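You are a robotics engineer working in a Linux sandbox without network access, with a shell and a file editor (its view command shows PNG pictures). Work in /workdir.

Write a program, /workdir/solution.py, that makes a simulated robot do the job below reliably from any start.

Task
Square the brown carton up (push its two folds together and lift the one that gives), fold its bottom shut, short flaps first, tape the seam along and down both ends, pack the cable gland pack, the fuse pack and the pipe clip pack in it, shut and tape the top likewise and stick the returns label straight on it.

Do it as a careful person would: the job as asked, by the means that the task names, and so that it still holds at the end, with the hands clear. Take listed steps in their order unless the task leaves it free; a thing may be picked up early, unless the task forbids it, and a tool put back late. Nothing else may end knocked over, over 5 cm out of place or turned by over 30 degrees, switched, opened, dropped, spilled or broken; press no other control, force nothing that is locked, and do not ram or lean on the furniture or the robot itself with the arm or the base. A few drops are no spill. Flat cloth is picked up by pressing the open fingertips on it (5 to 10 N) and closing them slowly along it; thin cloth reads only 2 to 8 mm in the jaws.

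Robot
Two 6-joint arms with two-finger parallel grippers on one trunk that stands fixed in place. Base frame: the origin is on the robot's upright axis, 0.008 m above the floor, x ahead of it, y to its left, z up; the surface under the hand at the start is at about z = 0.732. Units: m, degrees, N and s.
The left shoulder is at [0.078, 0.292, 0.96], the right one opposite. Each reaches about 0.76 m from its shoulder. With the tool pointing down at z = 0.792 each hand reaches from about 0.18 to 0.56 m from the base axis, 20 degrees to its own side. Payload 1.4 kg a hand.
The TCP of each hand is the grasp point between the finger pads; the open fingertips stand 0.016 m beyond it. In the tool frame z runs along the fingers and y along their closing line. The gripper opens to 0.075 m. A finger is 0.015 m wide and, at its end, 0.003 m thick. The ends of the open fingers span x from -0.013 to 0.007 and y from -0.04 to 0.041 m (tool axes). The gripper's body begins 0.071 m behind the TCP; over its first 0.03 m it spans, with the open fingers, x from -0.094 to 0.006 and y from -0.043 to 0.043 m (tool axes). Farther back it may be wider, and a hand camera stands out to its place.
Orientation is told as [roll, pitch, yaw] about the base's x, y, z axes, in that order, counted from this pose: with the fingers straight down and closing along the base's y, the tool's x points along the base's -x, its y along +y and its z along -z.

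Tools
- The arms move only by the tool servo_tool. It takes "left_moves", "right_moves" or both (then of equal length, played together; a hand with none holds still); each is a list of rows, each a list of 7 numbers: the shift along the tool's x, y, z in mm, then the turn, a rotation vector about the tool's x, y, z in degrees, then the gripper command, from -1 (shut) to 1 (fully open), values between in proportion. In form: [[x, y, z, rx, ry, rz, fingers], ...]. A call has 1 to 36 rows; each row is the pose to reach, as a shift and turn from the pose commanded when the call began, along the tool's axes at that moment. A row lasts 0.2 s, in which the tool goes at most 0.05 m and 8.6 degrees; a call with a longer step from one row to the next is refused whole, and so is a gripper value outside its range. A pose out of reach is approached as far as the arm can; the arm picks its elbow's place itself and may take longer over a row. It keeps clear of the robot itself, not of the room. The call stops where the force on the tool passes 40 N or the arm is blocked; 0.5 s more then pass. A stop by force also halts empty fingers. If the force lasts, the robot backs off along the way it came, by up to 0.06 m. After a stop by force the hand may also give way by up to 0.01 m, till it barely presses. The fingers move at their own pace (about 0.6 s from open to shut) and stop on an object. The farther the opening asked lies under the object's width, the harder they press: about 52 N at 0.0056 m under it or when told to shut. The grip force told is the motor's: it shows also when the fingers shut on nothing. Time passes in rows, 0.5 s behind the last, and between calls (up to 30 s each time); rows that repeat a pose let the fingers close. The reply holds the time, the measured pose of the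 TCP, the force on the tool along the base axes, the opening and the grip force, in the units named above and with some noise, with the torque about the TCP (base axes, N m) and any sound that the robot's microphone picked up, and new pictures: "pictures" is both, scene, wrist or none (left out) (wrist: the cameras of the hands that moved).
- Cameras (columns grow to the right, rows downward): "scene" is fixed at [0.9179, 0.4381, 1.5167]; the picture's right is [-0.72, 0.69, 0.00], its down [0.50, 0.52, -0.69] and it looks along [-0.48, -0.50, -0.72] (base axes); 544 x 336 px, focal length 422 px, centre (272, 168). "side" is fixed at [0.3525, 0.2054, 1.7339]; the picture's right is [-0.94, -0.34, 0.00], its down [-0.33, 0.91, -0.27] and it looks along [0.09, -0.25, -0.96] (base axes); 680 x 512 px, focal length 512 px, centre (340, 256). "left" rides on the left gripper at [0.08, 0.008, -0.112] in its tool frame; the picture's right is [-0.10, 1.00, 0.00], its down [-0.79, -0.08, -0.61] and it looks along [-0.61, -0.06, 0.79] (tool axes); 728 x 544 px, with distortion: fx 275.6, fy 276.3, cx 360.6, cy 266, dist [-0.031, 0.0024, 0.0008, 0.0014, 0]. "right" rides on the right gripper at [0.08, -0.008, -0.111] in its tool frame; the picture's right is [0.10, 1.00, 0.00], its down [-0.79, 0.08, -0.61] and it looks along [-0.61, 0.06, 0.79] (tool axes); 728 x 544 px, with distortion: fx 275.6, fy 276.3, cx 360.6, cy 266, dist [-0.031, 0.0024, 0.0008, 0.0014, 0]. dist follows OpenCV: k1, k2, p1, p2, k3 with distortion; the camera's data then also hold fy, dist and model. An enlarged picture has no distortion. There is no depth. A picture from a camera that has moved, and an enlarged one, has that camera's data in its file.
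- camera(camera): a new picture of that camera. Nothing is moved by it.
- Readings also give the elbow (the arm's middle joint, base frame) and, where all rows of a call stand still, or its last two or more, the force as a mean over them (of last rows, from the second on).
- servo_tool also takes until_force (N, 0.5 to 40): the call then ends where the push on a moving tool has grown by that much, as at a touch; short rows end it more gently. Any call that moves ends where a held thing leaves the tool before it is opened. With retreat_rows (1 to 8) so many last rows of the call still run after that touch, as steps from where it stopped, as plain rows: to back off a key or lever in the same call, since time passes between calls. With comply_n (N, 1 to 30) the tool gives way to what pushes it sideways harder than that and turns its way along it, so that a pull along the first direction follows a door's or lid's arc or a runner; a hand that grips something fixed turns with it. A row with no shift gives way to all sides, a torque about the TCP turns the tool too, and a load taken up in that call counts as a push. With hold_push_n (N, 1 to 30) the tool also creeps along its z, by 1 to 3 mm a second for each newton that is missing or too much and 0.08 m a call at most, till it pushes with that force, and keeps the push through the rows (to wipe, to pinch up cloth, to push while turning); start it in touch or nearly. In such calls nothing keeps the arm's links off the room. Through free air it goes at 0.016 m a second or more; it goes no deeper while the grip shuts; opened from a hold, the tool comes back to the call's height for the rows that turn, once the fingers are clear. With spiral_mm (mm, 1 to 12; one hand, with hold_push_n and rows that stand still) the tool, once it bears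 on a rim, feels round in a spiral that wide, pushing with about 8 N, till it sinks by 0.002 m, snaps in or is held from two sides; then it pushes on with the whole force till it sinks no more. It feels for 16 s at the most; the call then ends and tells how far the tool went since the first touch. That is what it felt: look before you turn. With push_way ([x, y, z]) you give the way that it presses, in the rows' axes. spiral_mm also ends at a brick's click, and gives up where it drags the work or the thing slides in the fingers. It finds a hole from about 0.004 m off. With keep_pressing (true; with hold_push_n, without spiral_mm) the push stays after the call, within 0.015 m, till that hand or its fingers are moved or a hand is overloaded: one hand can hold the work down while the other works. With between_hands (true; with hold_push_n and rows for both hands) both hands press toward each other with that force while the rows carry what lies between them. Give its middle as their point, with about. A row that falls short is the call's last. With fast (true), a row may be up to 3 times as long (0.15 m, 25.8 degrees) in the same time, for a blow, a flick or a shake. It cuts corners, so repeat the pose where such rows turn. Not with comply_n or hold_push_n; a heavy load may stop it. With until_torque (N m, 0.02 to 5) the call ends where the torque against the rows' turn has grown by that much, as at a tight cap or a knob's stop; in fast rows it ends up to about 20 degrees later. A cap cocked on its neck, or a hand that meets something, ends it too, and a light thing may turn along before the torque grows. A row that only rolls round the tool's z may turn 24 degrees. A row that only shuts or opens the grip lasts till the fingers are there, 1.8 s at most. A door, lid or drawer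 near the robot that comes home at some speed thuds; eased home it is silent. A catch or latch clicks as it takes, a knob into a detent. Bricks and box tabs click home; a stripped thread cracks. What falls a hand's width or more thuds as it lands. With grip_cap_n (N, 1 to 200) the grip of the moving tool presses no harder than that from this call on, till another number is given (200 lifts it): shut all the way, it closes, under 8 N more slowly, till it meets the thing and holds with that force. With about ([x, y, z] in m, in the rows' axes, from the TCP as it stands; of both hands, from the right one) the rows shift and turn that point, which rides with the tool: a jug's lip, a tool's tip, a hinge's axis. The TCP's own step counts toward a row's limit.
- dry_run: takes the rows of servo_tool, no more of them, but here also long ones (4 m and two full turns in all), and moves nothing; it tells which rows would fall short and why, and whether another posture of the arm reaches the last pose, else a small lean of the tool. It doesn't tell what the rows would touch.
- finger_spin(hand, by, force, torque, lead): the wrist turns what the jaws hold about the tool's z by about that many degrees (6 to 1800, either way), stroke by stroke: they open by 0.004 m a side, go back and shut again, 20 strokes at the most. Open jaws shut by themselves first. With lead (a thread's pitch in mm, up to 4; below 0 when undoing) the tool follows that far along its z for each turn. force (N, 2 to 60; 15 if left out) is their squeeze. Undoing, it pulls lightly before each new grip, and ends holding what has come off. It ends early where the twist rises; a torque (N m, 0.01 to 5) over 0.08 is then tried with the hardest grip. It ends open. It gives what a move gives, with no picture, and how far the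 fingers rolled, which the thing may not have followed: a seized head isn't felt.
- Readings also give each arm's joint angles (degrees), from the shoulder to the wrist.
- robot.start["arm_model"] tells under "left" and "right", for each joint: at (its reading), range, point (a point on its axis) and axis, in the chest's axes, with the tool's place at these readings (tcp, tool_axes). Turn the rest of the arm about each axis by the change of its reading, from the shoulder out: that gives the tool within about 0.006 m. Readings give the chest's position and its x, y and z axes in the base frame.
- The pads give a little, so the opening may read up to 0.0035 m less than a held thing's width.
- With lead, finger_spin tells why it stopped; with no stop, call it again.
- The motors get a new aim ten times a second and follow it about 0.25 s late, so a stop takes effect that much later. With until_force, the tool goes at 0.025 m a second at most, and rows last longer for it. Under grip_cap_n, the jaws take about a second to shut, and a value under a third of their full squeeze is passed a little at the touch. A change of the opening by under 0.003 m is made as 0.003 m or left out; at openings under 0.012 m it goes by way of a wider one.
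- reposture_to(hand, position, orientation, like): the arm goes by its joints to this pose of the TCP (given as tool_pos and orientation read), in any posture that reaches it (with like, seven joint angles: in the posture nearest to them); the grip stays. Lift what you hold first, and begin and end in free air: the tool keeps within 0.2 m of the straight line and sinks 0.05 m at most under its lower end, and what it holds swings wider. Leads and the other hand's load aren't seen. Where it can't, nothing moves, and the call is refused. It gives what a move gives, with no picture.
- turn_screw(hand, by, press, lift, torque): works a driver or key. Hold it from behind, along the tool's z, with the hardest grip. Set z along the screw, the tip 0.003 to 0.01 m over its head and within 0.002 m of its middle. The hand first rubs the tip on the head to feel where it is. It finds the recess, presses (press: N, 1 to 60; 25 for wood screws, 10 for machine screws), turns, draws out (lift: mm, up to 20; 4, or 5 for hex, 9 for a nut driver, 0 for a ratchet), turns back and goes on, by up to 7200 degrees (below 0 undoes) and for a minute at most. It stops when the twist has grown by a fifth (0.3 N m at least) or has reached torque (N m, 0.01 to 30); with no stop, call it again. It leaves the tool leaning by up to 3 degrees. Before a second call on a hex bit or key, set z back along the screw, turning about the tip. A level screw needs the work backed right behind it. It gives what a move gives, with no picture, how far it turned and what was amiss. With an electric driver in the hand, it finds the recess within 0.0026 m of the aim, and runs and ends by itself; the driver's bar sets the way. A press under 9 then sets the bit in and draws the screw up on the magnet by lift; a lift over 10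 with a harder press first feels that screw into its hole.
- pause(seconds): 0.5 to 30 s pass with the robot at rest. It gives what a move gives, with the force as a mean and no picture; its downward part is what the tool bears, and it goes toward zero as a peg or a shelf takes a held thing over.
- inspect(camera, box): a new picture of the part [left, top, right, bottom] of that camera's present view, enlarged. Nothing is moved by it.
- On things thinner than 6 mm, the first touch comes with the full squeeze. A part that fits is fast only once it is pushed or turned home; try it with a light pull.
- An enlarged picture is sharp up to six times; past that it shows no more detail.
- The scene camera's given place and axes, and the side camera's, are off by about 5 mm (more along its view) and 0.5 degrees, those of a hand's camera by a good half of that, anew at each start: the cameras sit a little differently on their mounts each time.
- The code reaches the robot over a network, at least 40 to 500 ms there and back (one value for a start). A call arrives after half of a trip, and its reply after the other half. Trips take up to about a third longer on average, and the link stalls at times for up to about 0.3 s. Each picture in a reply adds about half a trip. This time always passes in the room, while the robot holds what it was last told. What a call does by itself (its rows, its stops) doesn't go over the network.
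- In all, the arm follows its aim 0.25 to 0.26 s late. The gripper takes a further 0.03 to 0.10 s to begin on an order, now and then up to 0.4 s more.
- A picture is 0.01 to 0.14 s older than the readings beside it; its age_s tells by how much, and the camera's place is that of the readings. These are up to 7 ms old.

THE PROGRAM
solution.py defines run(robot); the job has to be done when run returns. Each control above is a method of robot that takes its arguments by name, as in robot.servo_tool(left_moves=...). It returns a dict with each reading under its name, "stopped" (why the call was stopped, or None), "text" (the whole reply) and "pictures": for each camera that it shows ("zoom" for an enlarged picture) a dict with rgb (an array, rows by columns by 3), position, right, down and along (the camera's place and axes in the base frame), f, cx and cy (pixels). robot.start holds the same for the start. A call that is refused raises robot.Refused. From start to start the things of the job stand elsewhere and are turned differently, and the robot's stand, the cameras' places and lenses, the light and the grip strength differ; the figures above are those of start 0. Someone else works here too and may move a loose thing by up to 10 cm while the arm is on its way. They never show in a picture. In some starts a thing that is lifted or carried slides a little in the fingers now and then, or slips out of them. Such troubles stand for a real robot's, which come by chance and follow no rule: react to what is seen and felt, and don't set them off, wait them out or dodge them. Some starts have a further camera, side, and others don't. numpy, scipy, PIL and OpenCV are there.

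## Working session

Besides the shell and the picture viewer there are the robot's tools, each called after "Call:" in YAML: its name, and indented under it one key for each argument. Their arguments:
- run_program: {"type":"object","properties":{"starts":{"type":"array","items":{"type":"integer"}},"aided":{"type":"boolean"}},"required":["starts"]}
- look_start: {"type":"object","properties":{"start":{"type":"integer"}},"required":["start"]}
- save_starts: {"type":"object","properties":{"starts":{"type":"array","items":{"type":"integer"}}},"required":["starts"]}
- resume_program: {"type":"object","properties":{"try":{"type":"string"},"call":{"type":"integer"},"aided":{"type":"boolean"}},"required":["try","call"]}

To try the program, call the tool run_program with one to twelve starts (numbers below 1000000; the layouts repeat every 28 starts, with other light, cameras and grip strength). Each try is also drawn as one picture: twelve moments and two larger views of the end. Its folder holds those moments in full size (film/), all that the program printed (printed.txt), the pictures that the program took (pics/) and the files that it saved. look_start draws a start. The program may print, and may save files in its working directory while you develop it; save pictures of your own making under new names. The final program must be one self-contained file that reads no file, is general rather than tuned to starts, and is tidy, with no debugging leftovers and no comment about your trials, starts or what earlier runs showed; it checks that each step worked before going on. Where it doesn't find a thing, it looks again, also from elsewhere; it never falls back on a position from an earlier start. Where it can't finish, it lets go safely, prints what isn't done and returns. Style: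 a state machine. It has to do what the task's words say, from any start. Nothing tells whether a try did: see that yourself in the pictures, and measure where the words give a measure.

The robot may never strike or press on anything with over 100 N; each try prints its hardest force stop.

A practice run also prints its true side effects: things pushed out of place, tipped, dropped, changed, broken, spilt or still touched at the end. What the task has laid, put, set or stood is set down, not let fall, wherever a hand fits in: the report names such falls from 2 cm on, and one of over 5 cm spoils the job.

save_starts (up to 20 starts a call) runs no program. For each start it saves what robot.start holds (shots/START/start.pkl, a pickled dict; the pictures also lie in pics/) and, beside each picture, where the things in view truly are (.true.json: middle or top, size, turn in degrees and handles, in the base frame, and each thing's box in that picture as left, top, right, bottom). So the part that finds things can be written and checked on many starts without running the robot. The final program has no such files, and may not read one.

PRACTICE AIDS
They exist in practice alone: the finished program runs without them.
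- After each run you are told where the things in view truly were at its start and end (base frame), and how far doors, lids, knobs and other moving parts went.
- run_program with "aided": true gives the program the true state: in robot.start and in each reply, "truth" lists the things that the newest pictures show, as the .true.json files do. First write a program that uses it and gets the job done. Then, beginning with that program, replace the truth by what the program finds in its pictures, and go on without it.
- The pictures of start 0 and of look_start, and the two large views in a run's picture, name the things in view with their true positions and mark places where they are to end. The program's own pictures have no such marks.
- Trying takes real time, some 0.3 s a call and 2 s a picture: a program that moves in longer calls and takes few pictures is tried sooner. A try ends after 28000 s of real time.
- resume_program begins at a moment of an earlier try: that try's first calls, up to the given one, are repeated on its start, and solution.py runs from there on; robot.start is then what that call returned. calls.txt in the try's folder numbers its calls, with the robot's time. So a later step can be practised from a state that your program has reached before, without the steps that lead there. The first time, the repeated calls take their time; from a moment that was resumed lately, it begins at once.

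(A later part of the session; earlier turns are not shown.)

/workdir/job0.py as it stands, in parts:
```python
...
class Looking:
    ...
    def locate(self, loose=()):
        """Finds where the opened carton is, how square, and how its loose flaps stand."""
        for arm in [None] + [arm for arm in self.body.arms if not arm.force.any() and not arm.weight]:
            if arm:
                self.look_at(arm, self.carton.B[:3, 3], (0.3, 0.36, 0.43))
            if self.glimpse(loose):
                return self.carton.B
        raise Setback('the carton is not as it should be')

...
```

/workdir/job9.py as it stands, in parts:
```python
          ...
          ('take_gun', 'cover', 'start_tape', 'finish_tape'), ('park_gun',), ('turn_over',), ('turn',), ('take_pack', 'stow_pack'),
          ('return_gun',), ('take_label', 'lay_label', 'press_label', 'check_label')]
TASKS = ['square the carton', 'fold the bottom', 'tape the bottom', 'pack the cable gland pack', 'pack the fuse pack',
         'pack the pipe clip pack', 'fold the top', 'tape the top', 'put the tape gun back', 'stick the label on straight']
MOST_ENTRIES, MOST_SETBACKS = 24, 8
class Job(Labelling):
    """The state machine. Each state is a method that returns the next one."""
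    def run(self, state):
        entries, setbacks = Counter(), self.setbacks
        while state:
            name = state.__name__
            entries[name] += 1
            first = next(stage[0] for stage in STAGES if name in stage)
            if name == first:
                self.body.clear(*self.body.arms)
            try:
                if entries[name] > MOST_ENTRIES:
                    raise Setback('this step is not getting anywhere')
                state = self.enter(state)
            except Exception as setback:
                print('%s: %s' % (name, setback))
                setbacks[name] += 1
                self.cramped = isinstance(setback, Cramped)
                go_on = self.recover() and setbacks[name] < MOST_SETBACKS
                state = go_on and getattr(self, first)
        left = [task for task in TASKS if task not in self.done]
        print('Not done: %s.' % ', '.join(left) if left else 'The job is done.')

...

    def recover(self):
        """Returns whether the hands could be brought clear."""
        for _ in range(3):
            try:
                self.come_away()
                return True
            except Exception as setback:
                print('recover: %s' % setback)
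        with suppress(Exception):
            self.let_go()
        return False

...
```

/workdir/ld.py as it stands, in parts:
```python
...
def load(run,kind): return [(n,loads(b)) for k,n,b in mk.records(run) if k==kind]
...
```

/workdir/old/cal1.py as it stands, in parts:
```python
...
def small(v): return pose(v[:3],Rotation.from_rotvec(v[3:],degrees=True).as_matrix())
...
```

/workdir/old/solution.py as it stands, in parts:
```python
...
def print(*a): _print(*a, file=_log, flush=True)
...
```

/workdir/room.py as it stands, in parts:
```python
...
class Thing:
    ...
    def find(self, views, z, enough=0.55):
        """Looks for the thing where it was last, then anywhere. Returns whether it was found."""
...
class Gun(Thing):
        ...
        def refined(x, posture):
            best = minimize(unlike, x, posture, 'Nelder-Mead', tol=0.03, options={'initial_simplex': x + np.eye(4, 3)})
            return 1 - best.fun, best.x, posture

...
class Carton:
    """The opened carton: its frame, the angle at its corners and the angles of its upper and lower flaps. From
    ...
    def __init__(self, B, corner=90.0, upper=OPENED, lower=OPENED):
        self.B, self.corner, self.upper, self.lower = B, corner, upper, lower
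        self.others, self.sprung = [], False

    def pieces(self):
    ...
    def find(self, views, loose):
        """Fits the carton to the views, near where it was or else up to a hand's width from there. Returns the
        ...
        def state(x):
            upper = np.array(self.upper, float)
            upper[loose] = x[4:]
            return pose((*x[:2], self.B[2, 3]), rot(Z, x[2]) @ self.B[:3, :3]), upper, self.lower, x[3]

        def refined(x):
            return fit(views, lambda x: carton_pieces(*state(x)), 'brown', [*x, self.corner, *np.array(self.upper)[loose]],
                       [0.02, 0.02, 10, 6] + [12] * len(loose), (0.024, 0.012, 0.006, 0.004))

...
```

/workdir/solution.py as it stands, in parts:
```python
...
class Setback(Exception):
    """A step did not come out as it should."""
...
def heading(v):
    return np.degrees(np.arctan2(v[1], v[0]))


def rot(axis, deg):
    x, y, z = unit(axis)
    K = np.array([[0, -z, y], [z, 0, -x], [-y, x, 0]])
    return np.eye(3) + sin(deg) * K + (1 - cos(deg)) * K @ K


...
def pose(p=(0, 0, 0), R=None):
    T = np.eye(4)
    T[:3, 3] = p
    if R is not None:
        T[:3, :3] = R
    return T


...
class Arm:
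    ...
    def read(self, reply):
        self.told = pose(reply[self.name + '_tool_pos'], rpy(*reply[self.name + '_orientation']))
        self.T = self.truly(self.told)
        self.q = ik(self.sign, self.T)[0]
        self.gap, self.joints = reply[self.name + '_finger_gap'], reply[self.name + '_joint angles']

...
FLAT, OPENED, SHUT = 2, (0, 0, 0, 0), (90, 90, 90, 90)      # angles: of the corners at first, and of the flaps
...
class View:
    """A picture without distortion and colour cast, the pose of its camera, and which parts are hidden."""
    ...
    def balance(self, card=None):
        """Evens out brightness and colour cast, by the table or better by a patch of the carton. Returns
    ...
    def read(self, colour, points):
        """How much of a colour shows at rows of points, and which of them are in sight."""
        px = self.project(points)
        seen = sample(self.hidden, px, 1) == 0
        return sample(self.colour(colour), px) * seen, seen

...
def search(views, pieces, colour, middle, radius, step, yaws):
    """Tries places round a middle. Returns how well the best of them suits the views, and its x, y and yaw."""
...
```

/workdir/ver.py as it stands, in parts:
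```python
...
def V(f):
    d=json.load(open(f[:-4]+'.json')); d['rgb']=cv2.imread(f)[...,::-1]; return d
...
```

View /workdir/runs/210_start577/film.png

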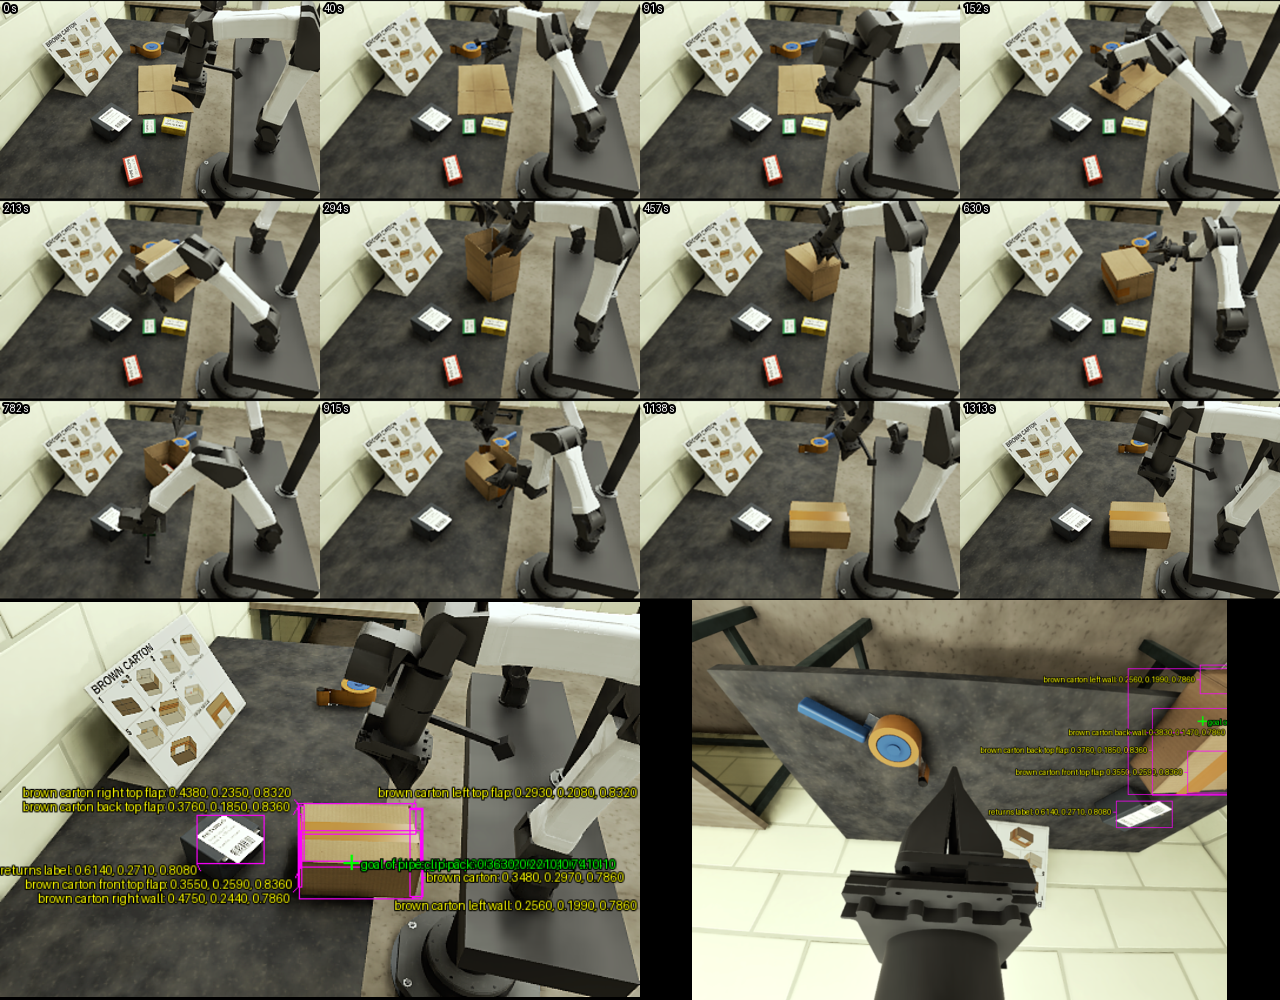

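View /workdir/runs/210_start576/film.png

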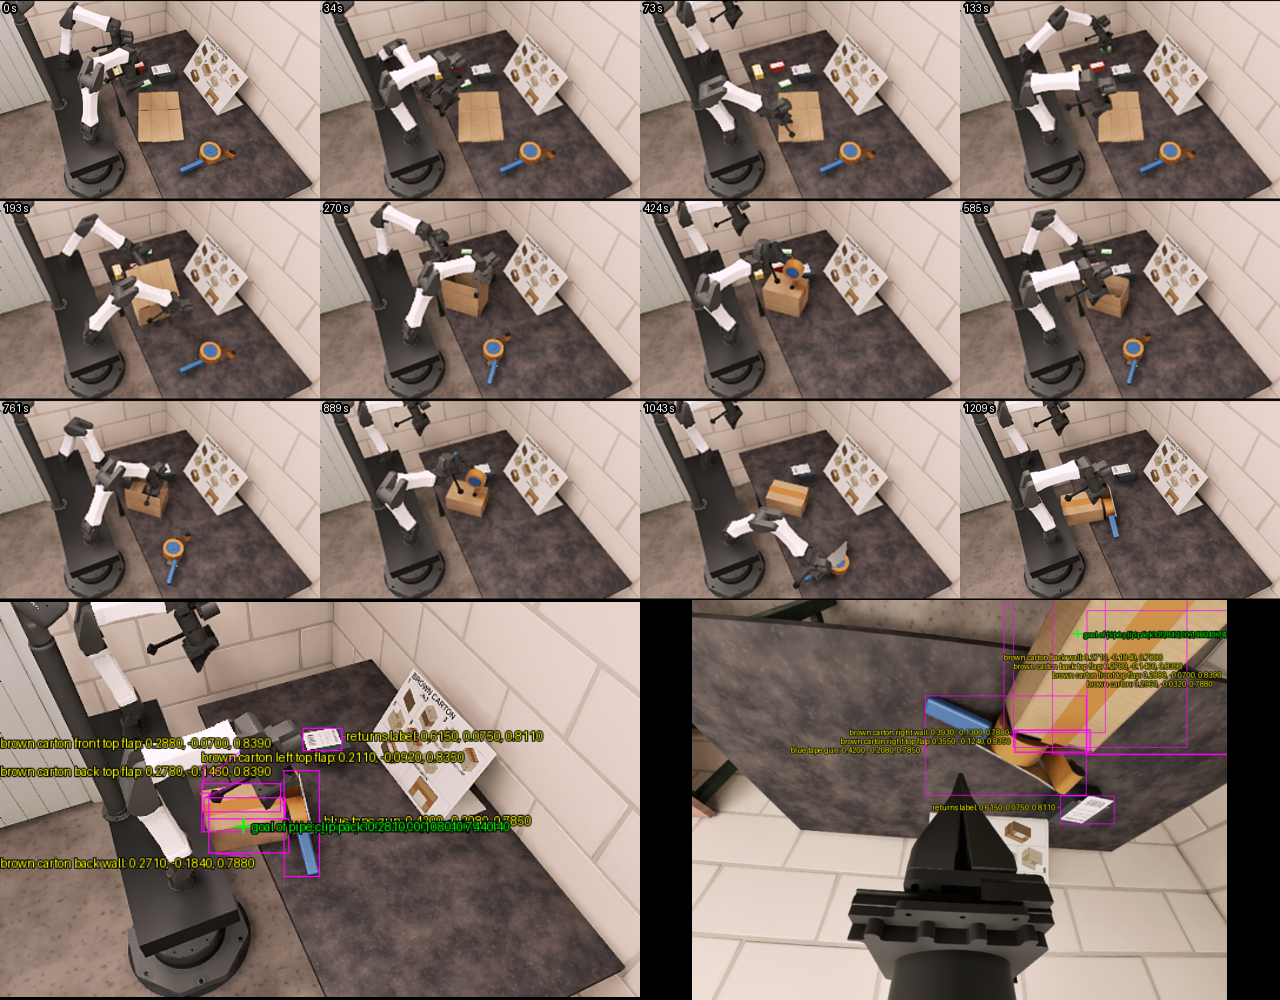

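```bash
cd /workdir && sed -n '/^class Carton:/,$p' room.py | sed -n 25,150p
```

```text
        """The force with which it is held between two hands: less while it is an open tube."""
        return 10 if self.lower == SHUT else 7

    def at(self, B):
        return Carton(B, self.corner, self.upper, self.lower)

    def postures(self, T):
        """The four ways in which it can rest at a place of the table with its seam level."""
        corners = cuboid((0, 0.158, np.ptp(self.ends())))
        return [T @ pose(-(corners @ R[2]).min() * Z, R) @ pose(-np.mean(self.ends()) * Z) for R in (rot(X, 90 * k) for k in range(4))]

    def lags(self, views, pivot):
        """Whether it is seen to hang far short of its pose, turned about an axle along its seam."""
        def shape(x):
            return self.at(self.B @ pose(pivot, rot(X, x[2])) @ pose(np.r_[0, x[:2]] - pivot)).pieces()

        fits = [fit(views, shape, 'brown', [0, 0, lag], [0.015, 0.015, 15], (0.024, 0.012, 0.006)) for lag in (0, 25, 50, 75)]
        x, share = max(fits, key=lambda found: found[1] - 5 * np.hypot(*found[0][:2]))
        return x[2] > 35 and share > 0.3

    def agreement(self, views):
        """How well the bottom's tape shows where it should. The outline alone is much the same either way up."""
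        contrasts = []
        for view, (out, strip) in product(views, TAPE_STRIPS):
            if self.lower == SHUT and unit(app(inv(self.B), view.T[:3, 3]) - strip.mean(0)) @ out > 0.25:
                orange, seen = view.read('orange', app(self.B, [strip + y * Y for y in (-0.048, 0, 0.048)]))
                contrasts += list((orange[1] - orange[::2].max(0))[seen.all(0)])
        return max(0, sum(contrasts)) / (len(contrasts) + 6)

    def blocks(self):
        """One block round the carton and its flaps."""
        foot, top = self.ends()
        top = max(top, 0.115 * self.sprung)
        return [Block(self.B, (0.228 + WIDTH * abs(cos(self.corner)), 0.008 + WIDTH * sin(self.corner), top - foot), (top + foot) / 2 * Z)]

    def find(self, views, loose):
        """Fits the carton to the views, near where it was or else up to a hand's width from there. Returns the
        share of its outline that agrees, or 0 if that is too small."""
        loose = list(loose)

        def state(x):
            upper = np.array(self.upper, float)
            upper[loose] = x[4:]
            return pose((*x[:2], self.B[2, 3]), rot(Z, x[2]) @ self.B[:3, :3]), upper, self.lower, x[3]

        def refined(x):
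            return fit(views, lambda x: carton_pieces(*state(x)), 'brown', [*x, self.corner, *np.array(self.upper)[loose]],
                       [0.02, 0.02, 10, 6] + [12] * len(loose), (0.024, 0.012, 0.006, 0.004))

        x, share = refined([*self.B[:2, 3], 0])
        if share < 0.75:
            pieces = [piece - self.B[:3, 3] for piece in self.pieces()]
            other = refined(search(views, pieces, 'brown', self.B[:3, 3], 0.12, 0.015, range(-35, 36, 7))[1])
            x, share = max((x, share), other, key=lambda found: found[1])
        if share > 0.55:
            self.B, self.upper, _, self.corner = state(x)
        return share * (share > 0.55)


# ---------------------------------------------------------------- calibration

def nudge(x):
    return pose(x[:3], Rotation.from_rotvec(x[3:], degrees=True).as_matrix())


Shot = namedtuple('Shot', 'camera tool view')


def calibrate(shots, pieces, guess):
    """Finds the errors of the arms and of the camera mounts under which all shots show the flat carton in
    one place. Returns them with that place (x, y, yaw, z), and corrects the shots' views."""
    signs, cameras = {'left': 1, 'right': -1}, sorted({shot.camera for shot in shots})
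    spread = np.array([1, 1, 1, 2, 2, 2, 0.004, 0.004, 0.004] * 2 + [0.003, 0.003, 0.004, 0.4, 0.4, 0.4] * len(cameras)
                      + [0.05, 0.05, 10, 0.01])
    x = start = np.r_[np.zeros(len(spread) - 4), guess]
    seats = np.array([inv(shot.tool) @ shot.view.T for shot in shots])
    taken = {name: [shot.camera == name for shot in shots] for name in signs}
    joints = {name: ik(signs[name], np.array([shot.tool for shot in shots])[taken[name]])[0] for name in signs}

    def unpack(x):
        errors = {name: (v[:6], v[6:]) for name, v in zip(signs, x[:18].reshape(2, 9))}
        mounts = {camera: nudge(v) for camera, v in zip(cameras, x[18:-4].reshape(-1, 6))}
        tools = np.tile(pose(), (len(shots), 1, 1))
        for name, (offset, shift) in errors.items():
            tools[taken[name]] = pose(shift) @ fk(signs[name], joints[name] + offset)[0]
        poses = tools @ seats @ [mounts[shot.camera] for shot in shots]
        return errors, mounts, poses, app(place(x[-4:], x[-1]), pieces)

    def match(view, placed, reaches):
        def shape(v):
            return app(view.T @ nudge(v) @ inv(view.T), placed)

        v, share = fit([view], shape, 'brown', np.zeros(6), [0.02] * 3 + [6] * 3, reaches)
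        rays, ends, _ = view.edges(shape(v), 'brown', 0.004)
        good = (np.abs(misses(view.T, np.concatenate(shape(v)), rays, ends)) < 0.002) & (share > 0.6)
        return rays[good], ends[good]

    def off(x):
        poses, placed = unpack(x)[2:]
        return np.concatenate([misses(T, np.concatenate(placed), *seen) for T, seen in zip(poses, found)])

    for reaches in ((0.04, 0.02, 0.008, 0.004), (0.01, 0.004)):
        found = [match(shot.view, unpack(x)[3], reaches) for shot in shots]
        x = least_squares(lambda x: np.r_[np.arcsinh(off(x) / 0.005), (x - start) / spread], x, x_scale=spread, max_nfev=15).x
        for shot, T in zip(shots, unpack(x)[2]):
            shot.view.T = T
    if np.mean([len(rays) > 0 for rays, _ in found]) < 0.75 or np.percentile(np.abs(off(x)), 90) > 0.004:
        raise Setback('the pictures do not agree on where the carton lies')
    return *unpack(x)[:2], x[-4:]
```

```bash
cd /workdir && python3 - <<'E'
def sub(f,a,b):
    s=open(f).read(); assert s.count(a)==1,(f,a); open(f,'w').write(s.replace(a,b))
sub('room.py',"self.others, self.sprung = [], False\n","self.others, self.sprung, self.missed = [], False, 0\n")
sub('room.py','''near where it was or else up to a hand's width from there. Returns the
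        share of its outline that agrees, or 0 if that is too small."""''','''near where it was or else up to a hand's width from there, and farther if it
        has been missed twice. Returns the share of its outline that agrees, or 0 if that is too small."""''')
sub('room.py','''        if share < 0.75:
            pieces = [piece - self.B[:3, 3] for piece in self.pieces()]
            other = refined(search(views, pieces, 'brown', self.B[:3, 3], 0.12, 0.015, range(-35, 36, 7))[1])
            x, share = max((x, share), other, key=lambda found: found[1])
        if share > 0.55:
            self.B, self.upper, _, self.corner = state(x)
''','''        pieces = [piece - self.B[:3, 3] for piece in self.pieces()]
        for area in [(0.12, 0.015, range(-35, 36, 7))] + [(0.375, 0.025, range(-84, 85, 12))] * (self.missed > 1):
            if share < 0.75:
                other = refined(search(views, pieces, 'brown', self.B[:3, 3], *area)[1])
                x, share = max((x, share), other, key=lambda found: found[1])
        if share > 0.55:
            self.B, self.upper, _, self.corner = state(x)
            self.missed = 0
''')
sub('job0.py',"        raise Setback('the carton is not as it should be')","        self.carton.missed += 1\n        raise Setback('the carton is not as it should be')")
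sub('job9.py',"state = go_on and getattr(self, first)","state = getattr(self, first) if go_on else self.give_up(name)")
sub('job9.py','''    def recover(self):''','''    def give_up(self, name):
        """The state that can still follow one that has failed for good. Once the top is taped, the label needs no gun."""
        gun = self.room.gun
        if name in ('park_gun', 'return_gun') and 'tape the top' in self.done and gun.held is None:
            gun.fallen = False
            if self.recover():
                return self.take_label

    def recover(self):''')
E
python3 mk.py final && cp solution.py old/final_211.py && cat > t577.py <<'E'
import glob,json,time
from solution import *
F=sorted(glob.glob('runs/210_start577/pics/*.png'),key=lambda f:int(f.split('/')[-1].split('_')[0]))[-4:]; V=[]
for f in F:
    d=json.load(open(f[:-4]+'.json')); d['rgb']=cv2.imread(f)[...,::-1]; v=View(d); v.balance(); V.append(v)
for m in (0,2):
    c=Carton(pose((.435,-.09,.786),rot(Z,-43)),88.,SHUT,SHUT); c.missed=m; t=time.time(); print(m,c.find(V,()),c.B[:2,3].round(3),round(heading(c.B[:,0])),round(time.time()-t,1),[f[-13:] for f in F])
class R:
    class gun: held=None; fallen=True
j=Job.__new__(Job); j.room=R; j.done={'tape the top'}; j.recover=lambda:True; print(j.give_up('return_gun').__name__,j.give_up('take_label'))
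E
timeout 25 python3 t577.py; (nohup sh -c 'nice python3 ver.py 209; cp v/m.png v/m209.png; nice python3 ver.py 210 578; cp v/m.png v/m210.png' >/dev/null 2>&1 &)
```

```text
0 0.0 [ 0.435 -0.09 ] -43 0.7 ['/844_zoom.png', '/845_zoom.png', '/846_left.png', '847_right.png']
2 0.6206896551724138 [0.37  0.226] 11 1.1 ['/844_zoom.png', '/845_zoom.png', '/846_left.png', '847_right.png']
take_label None
```

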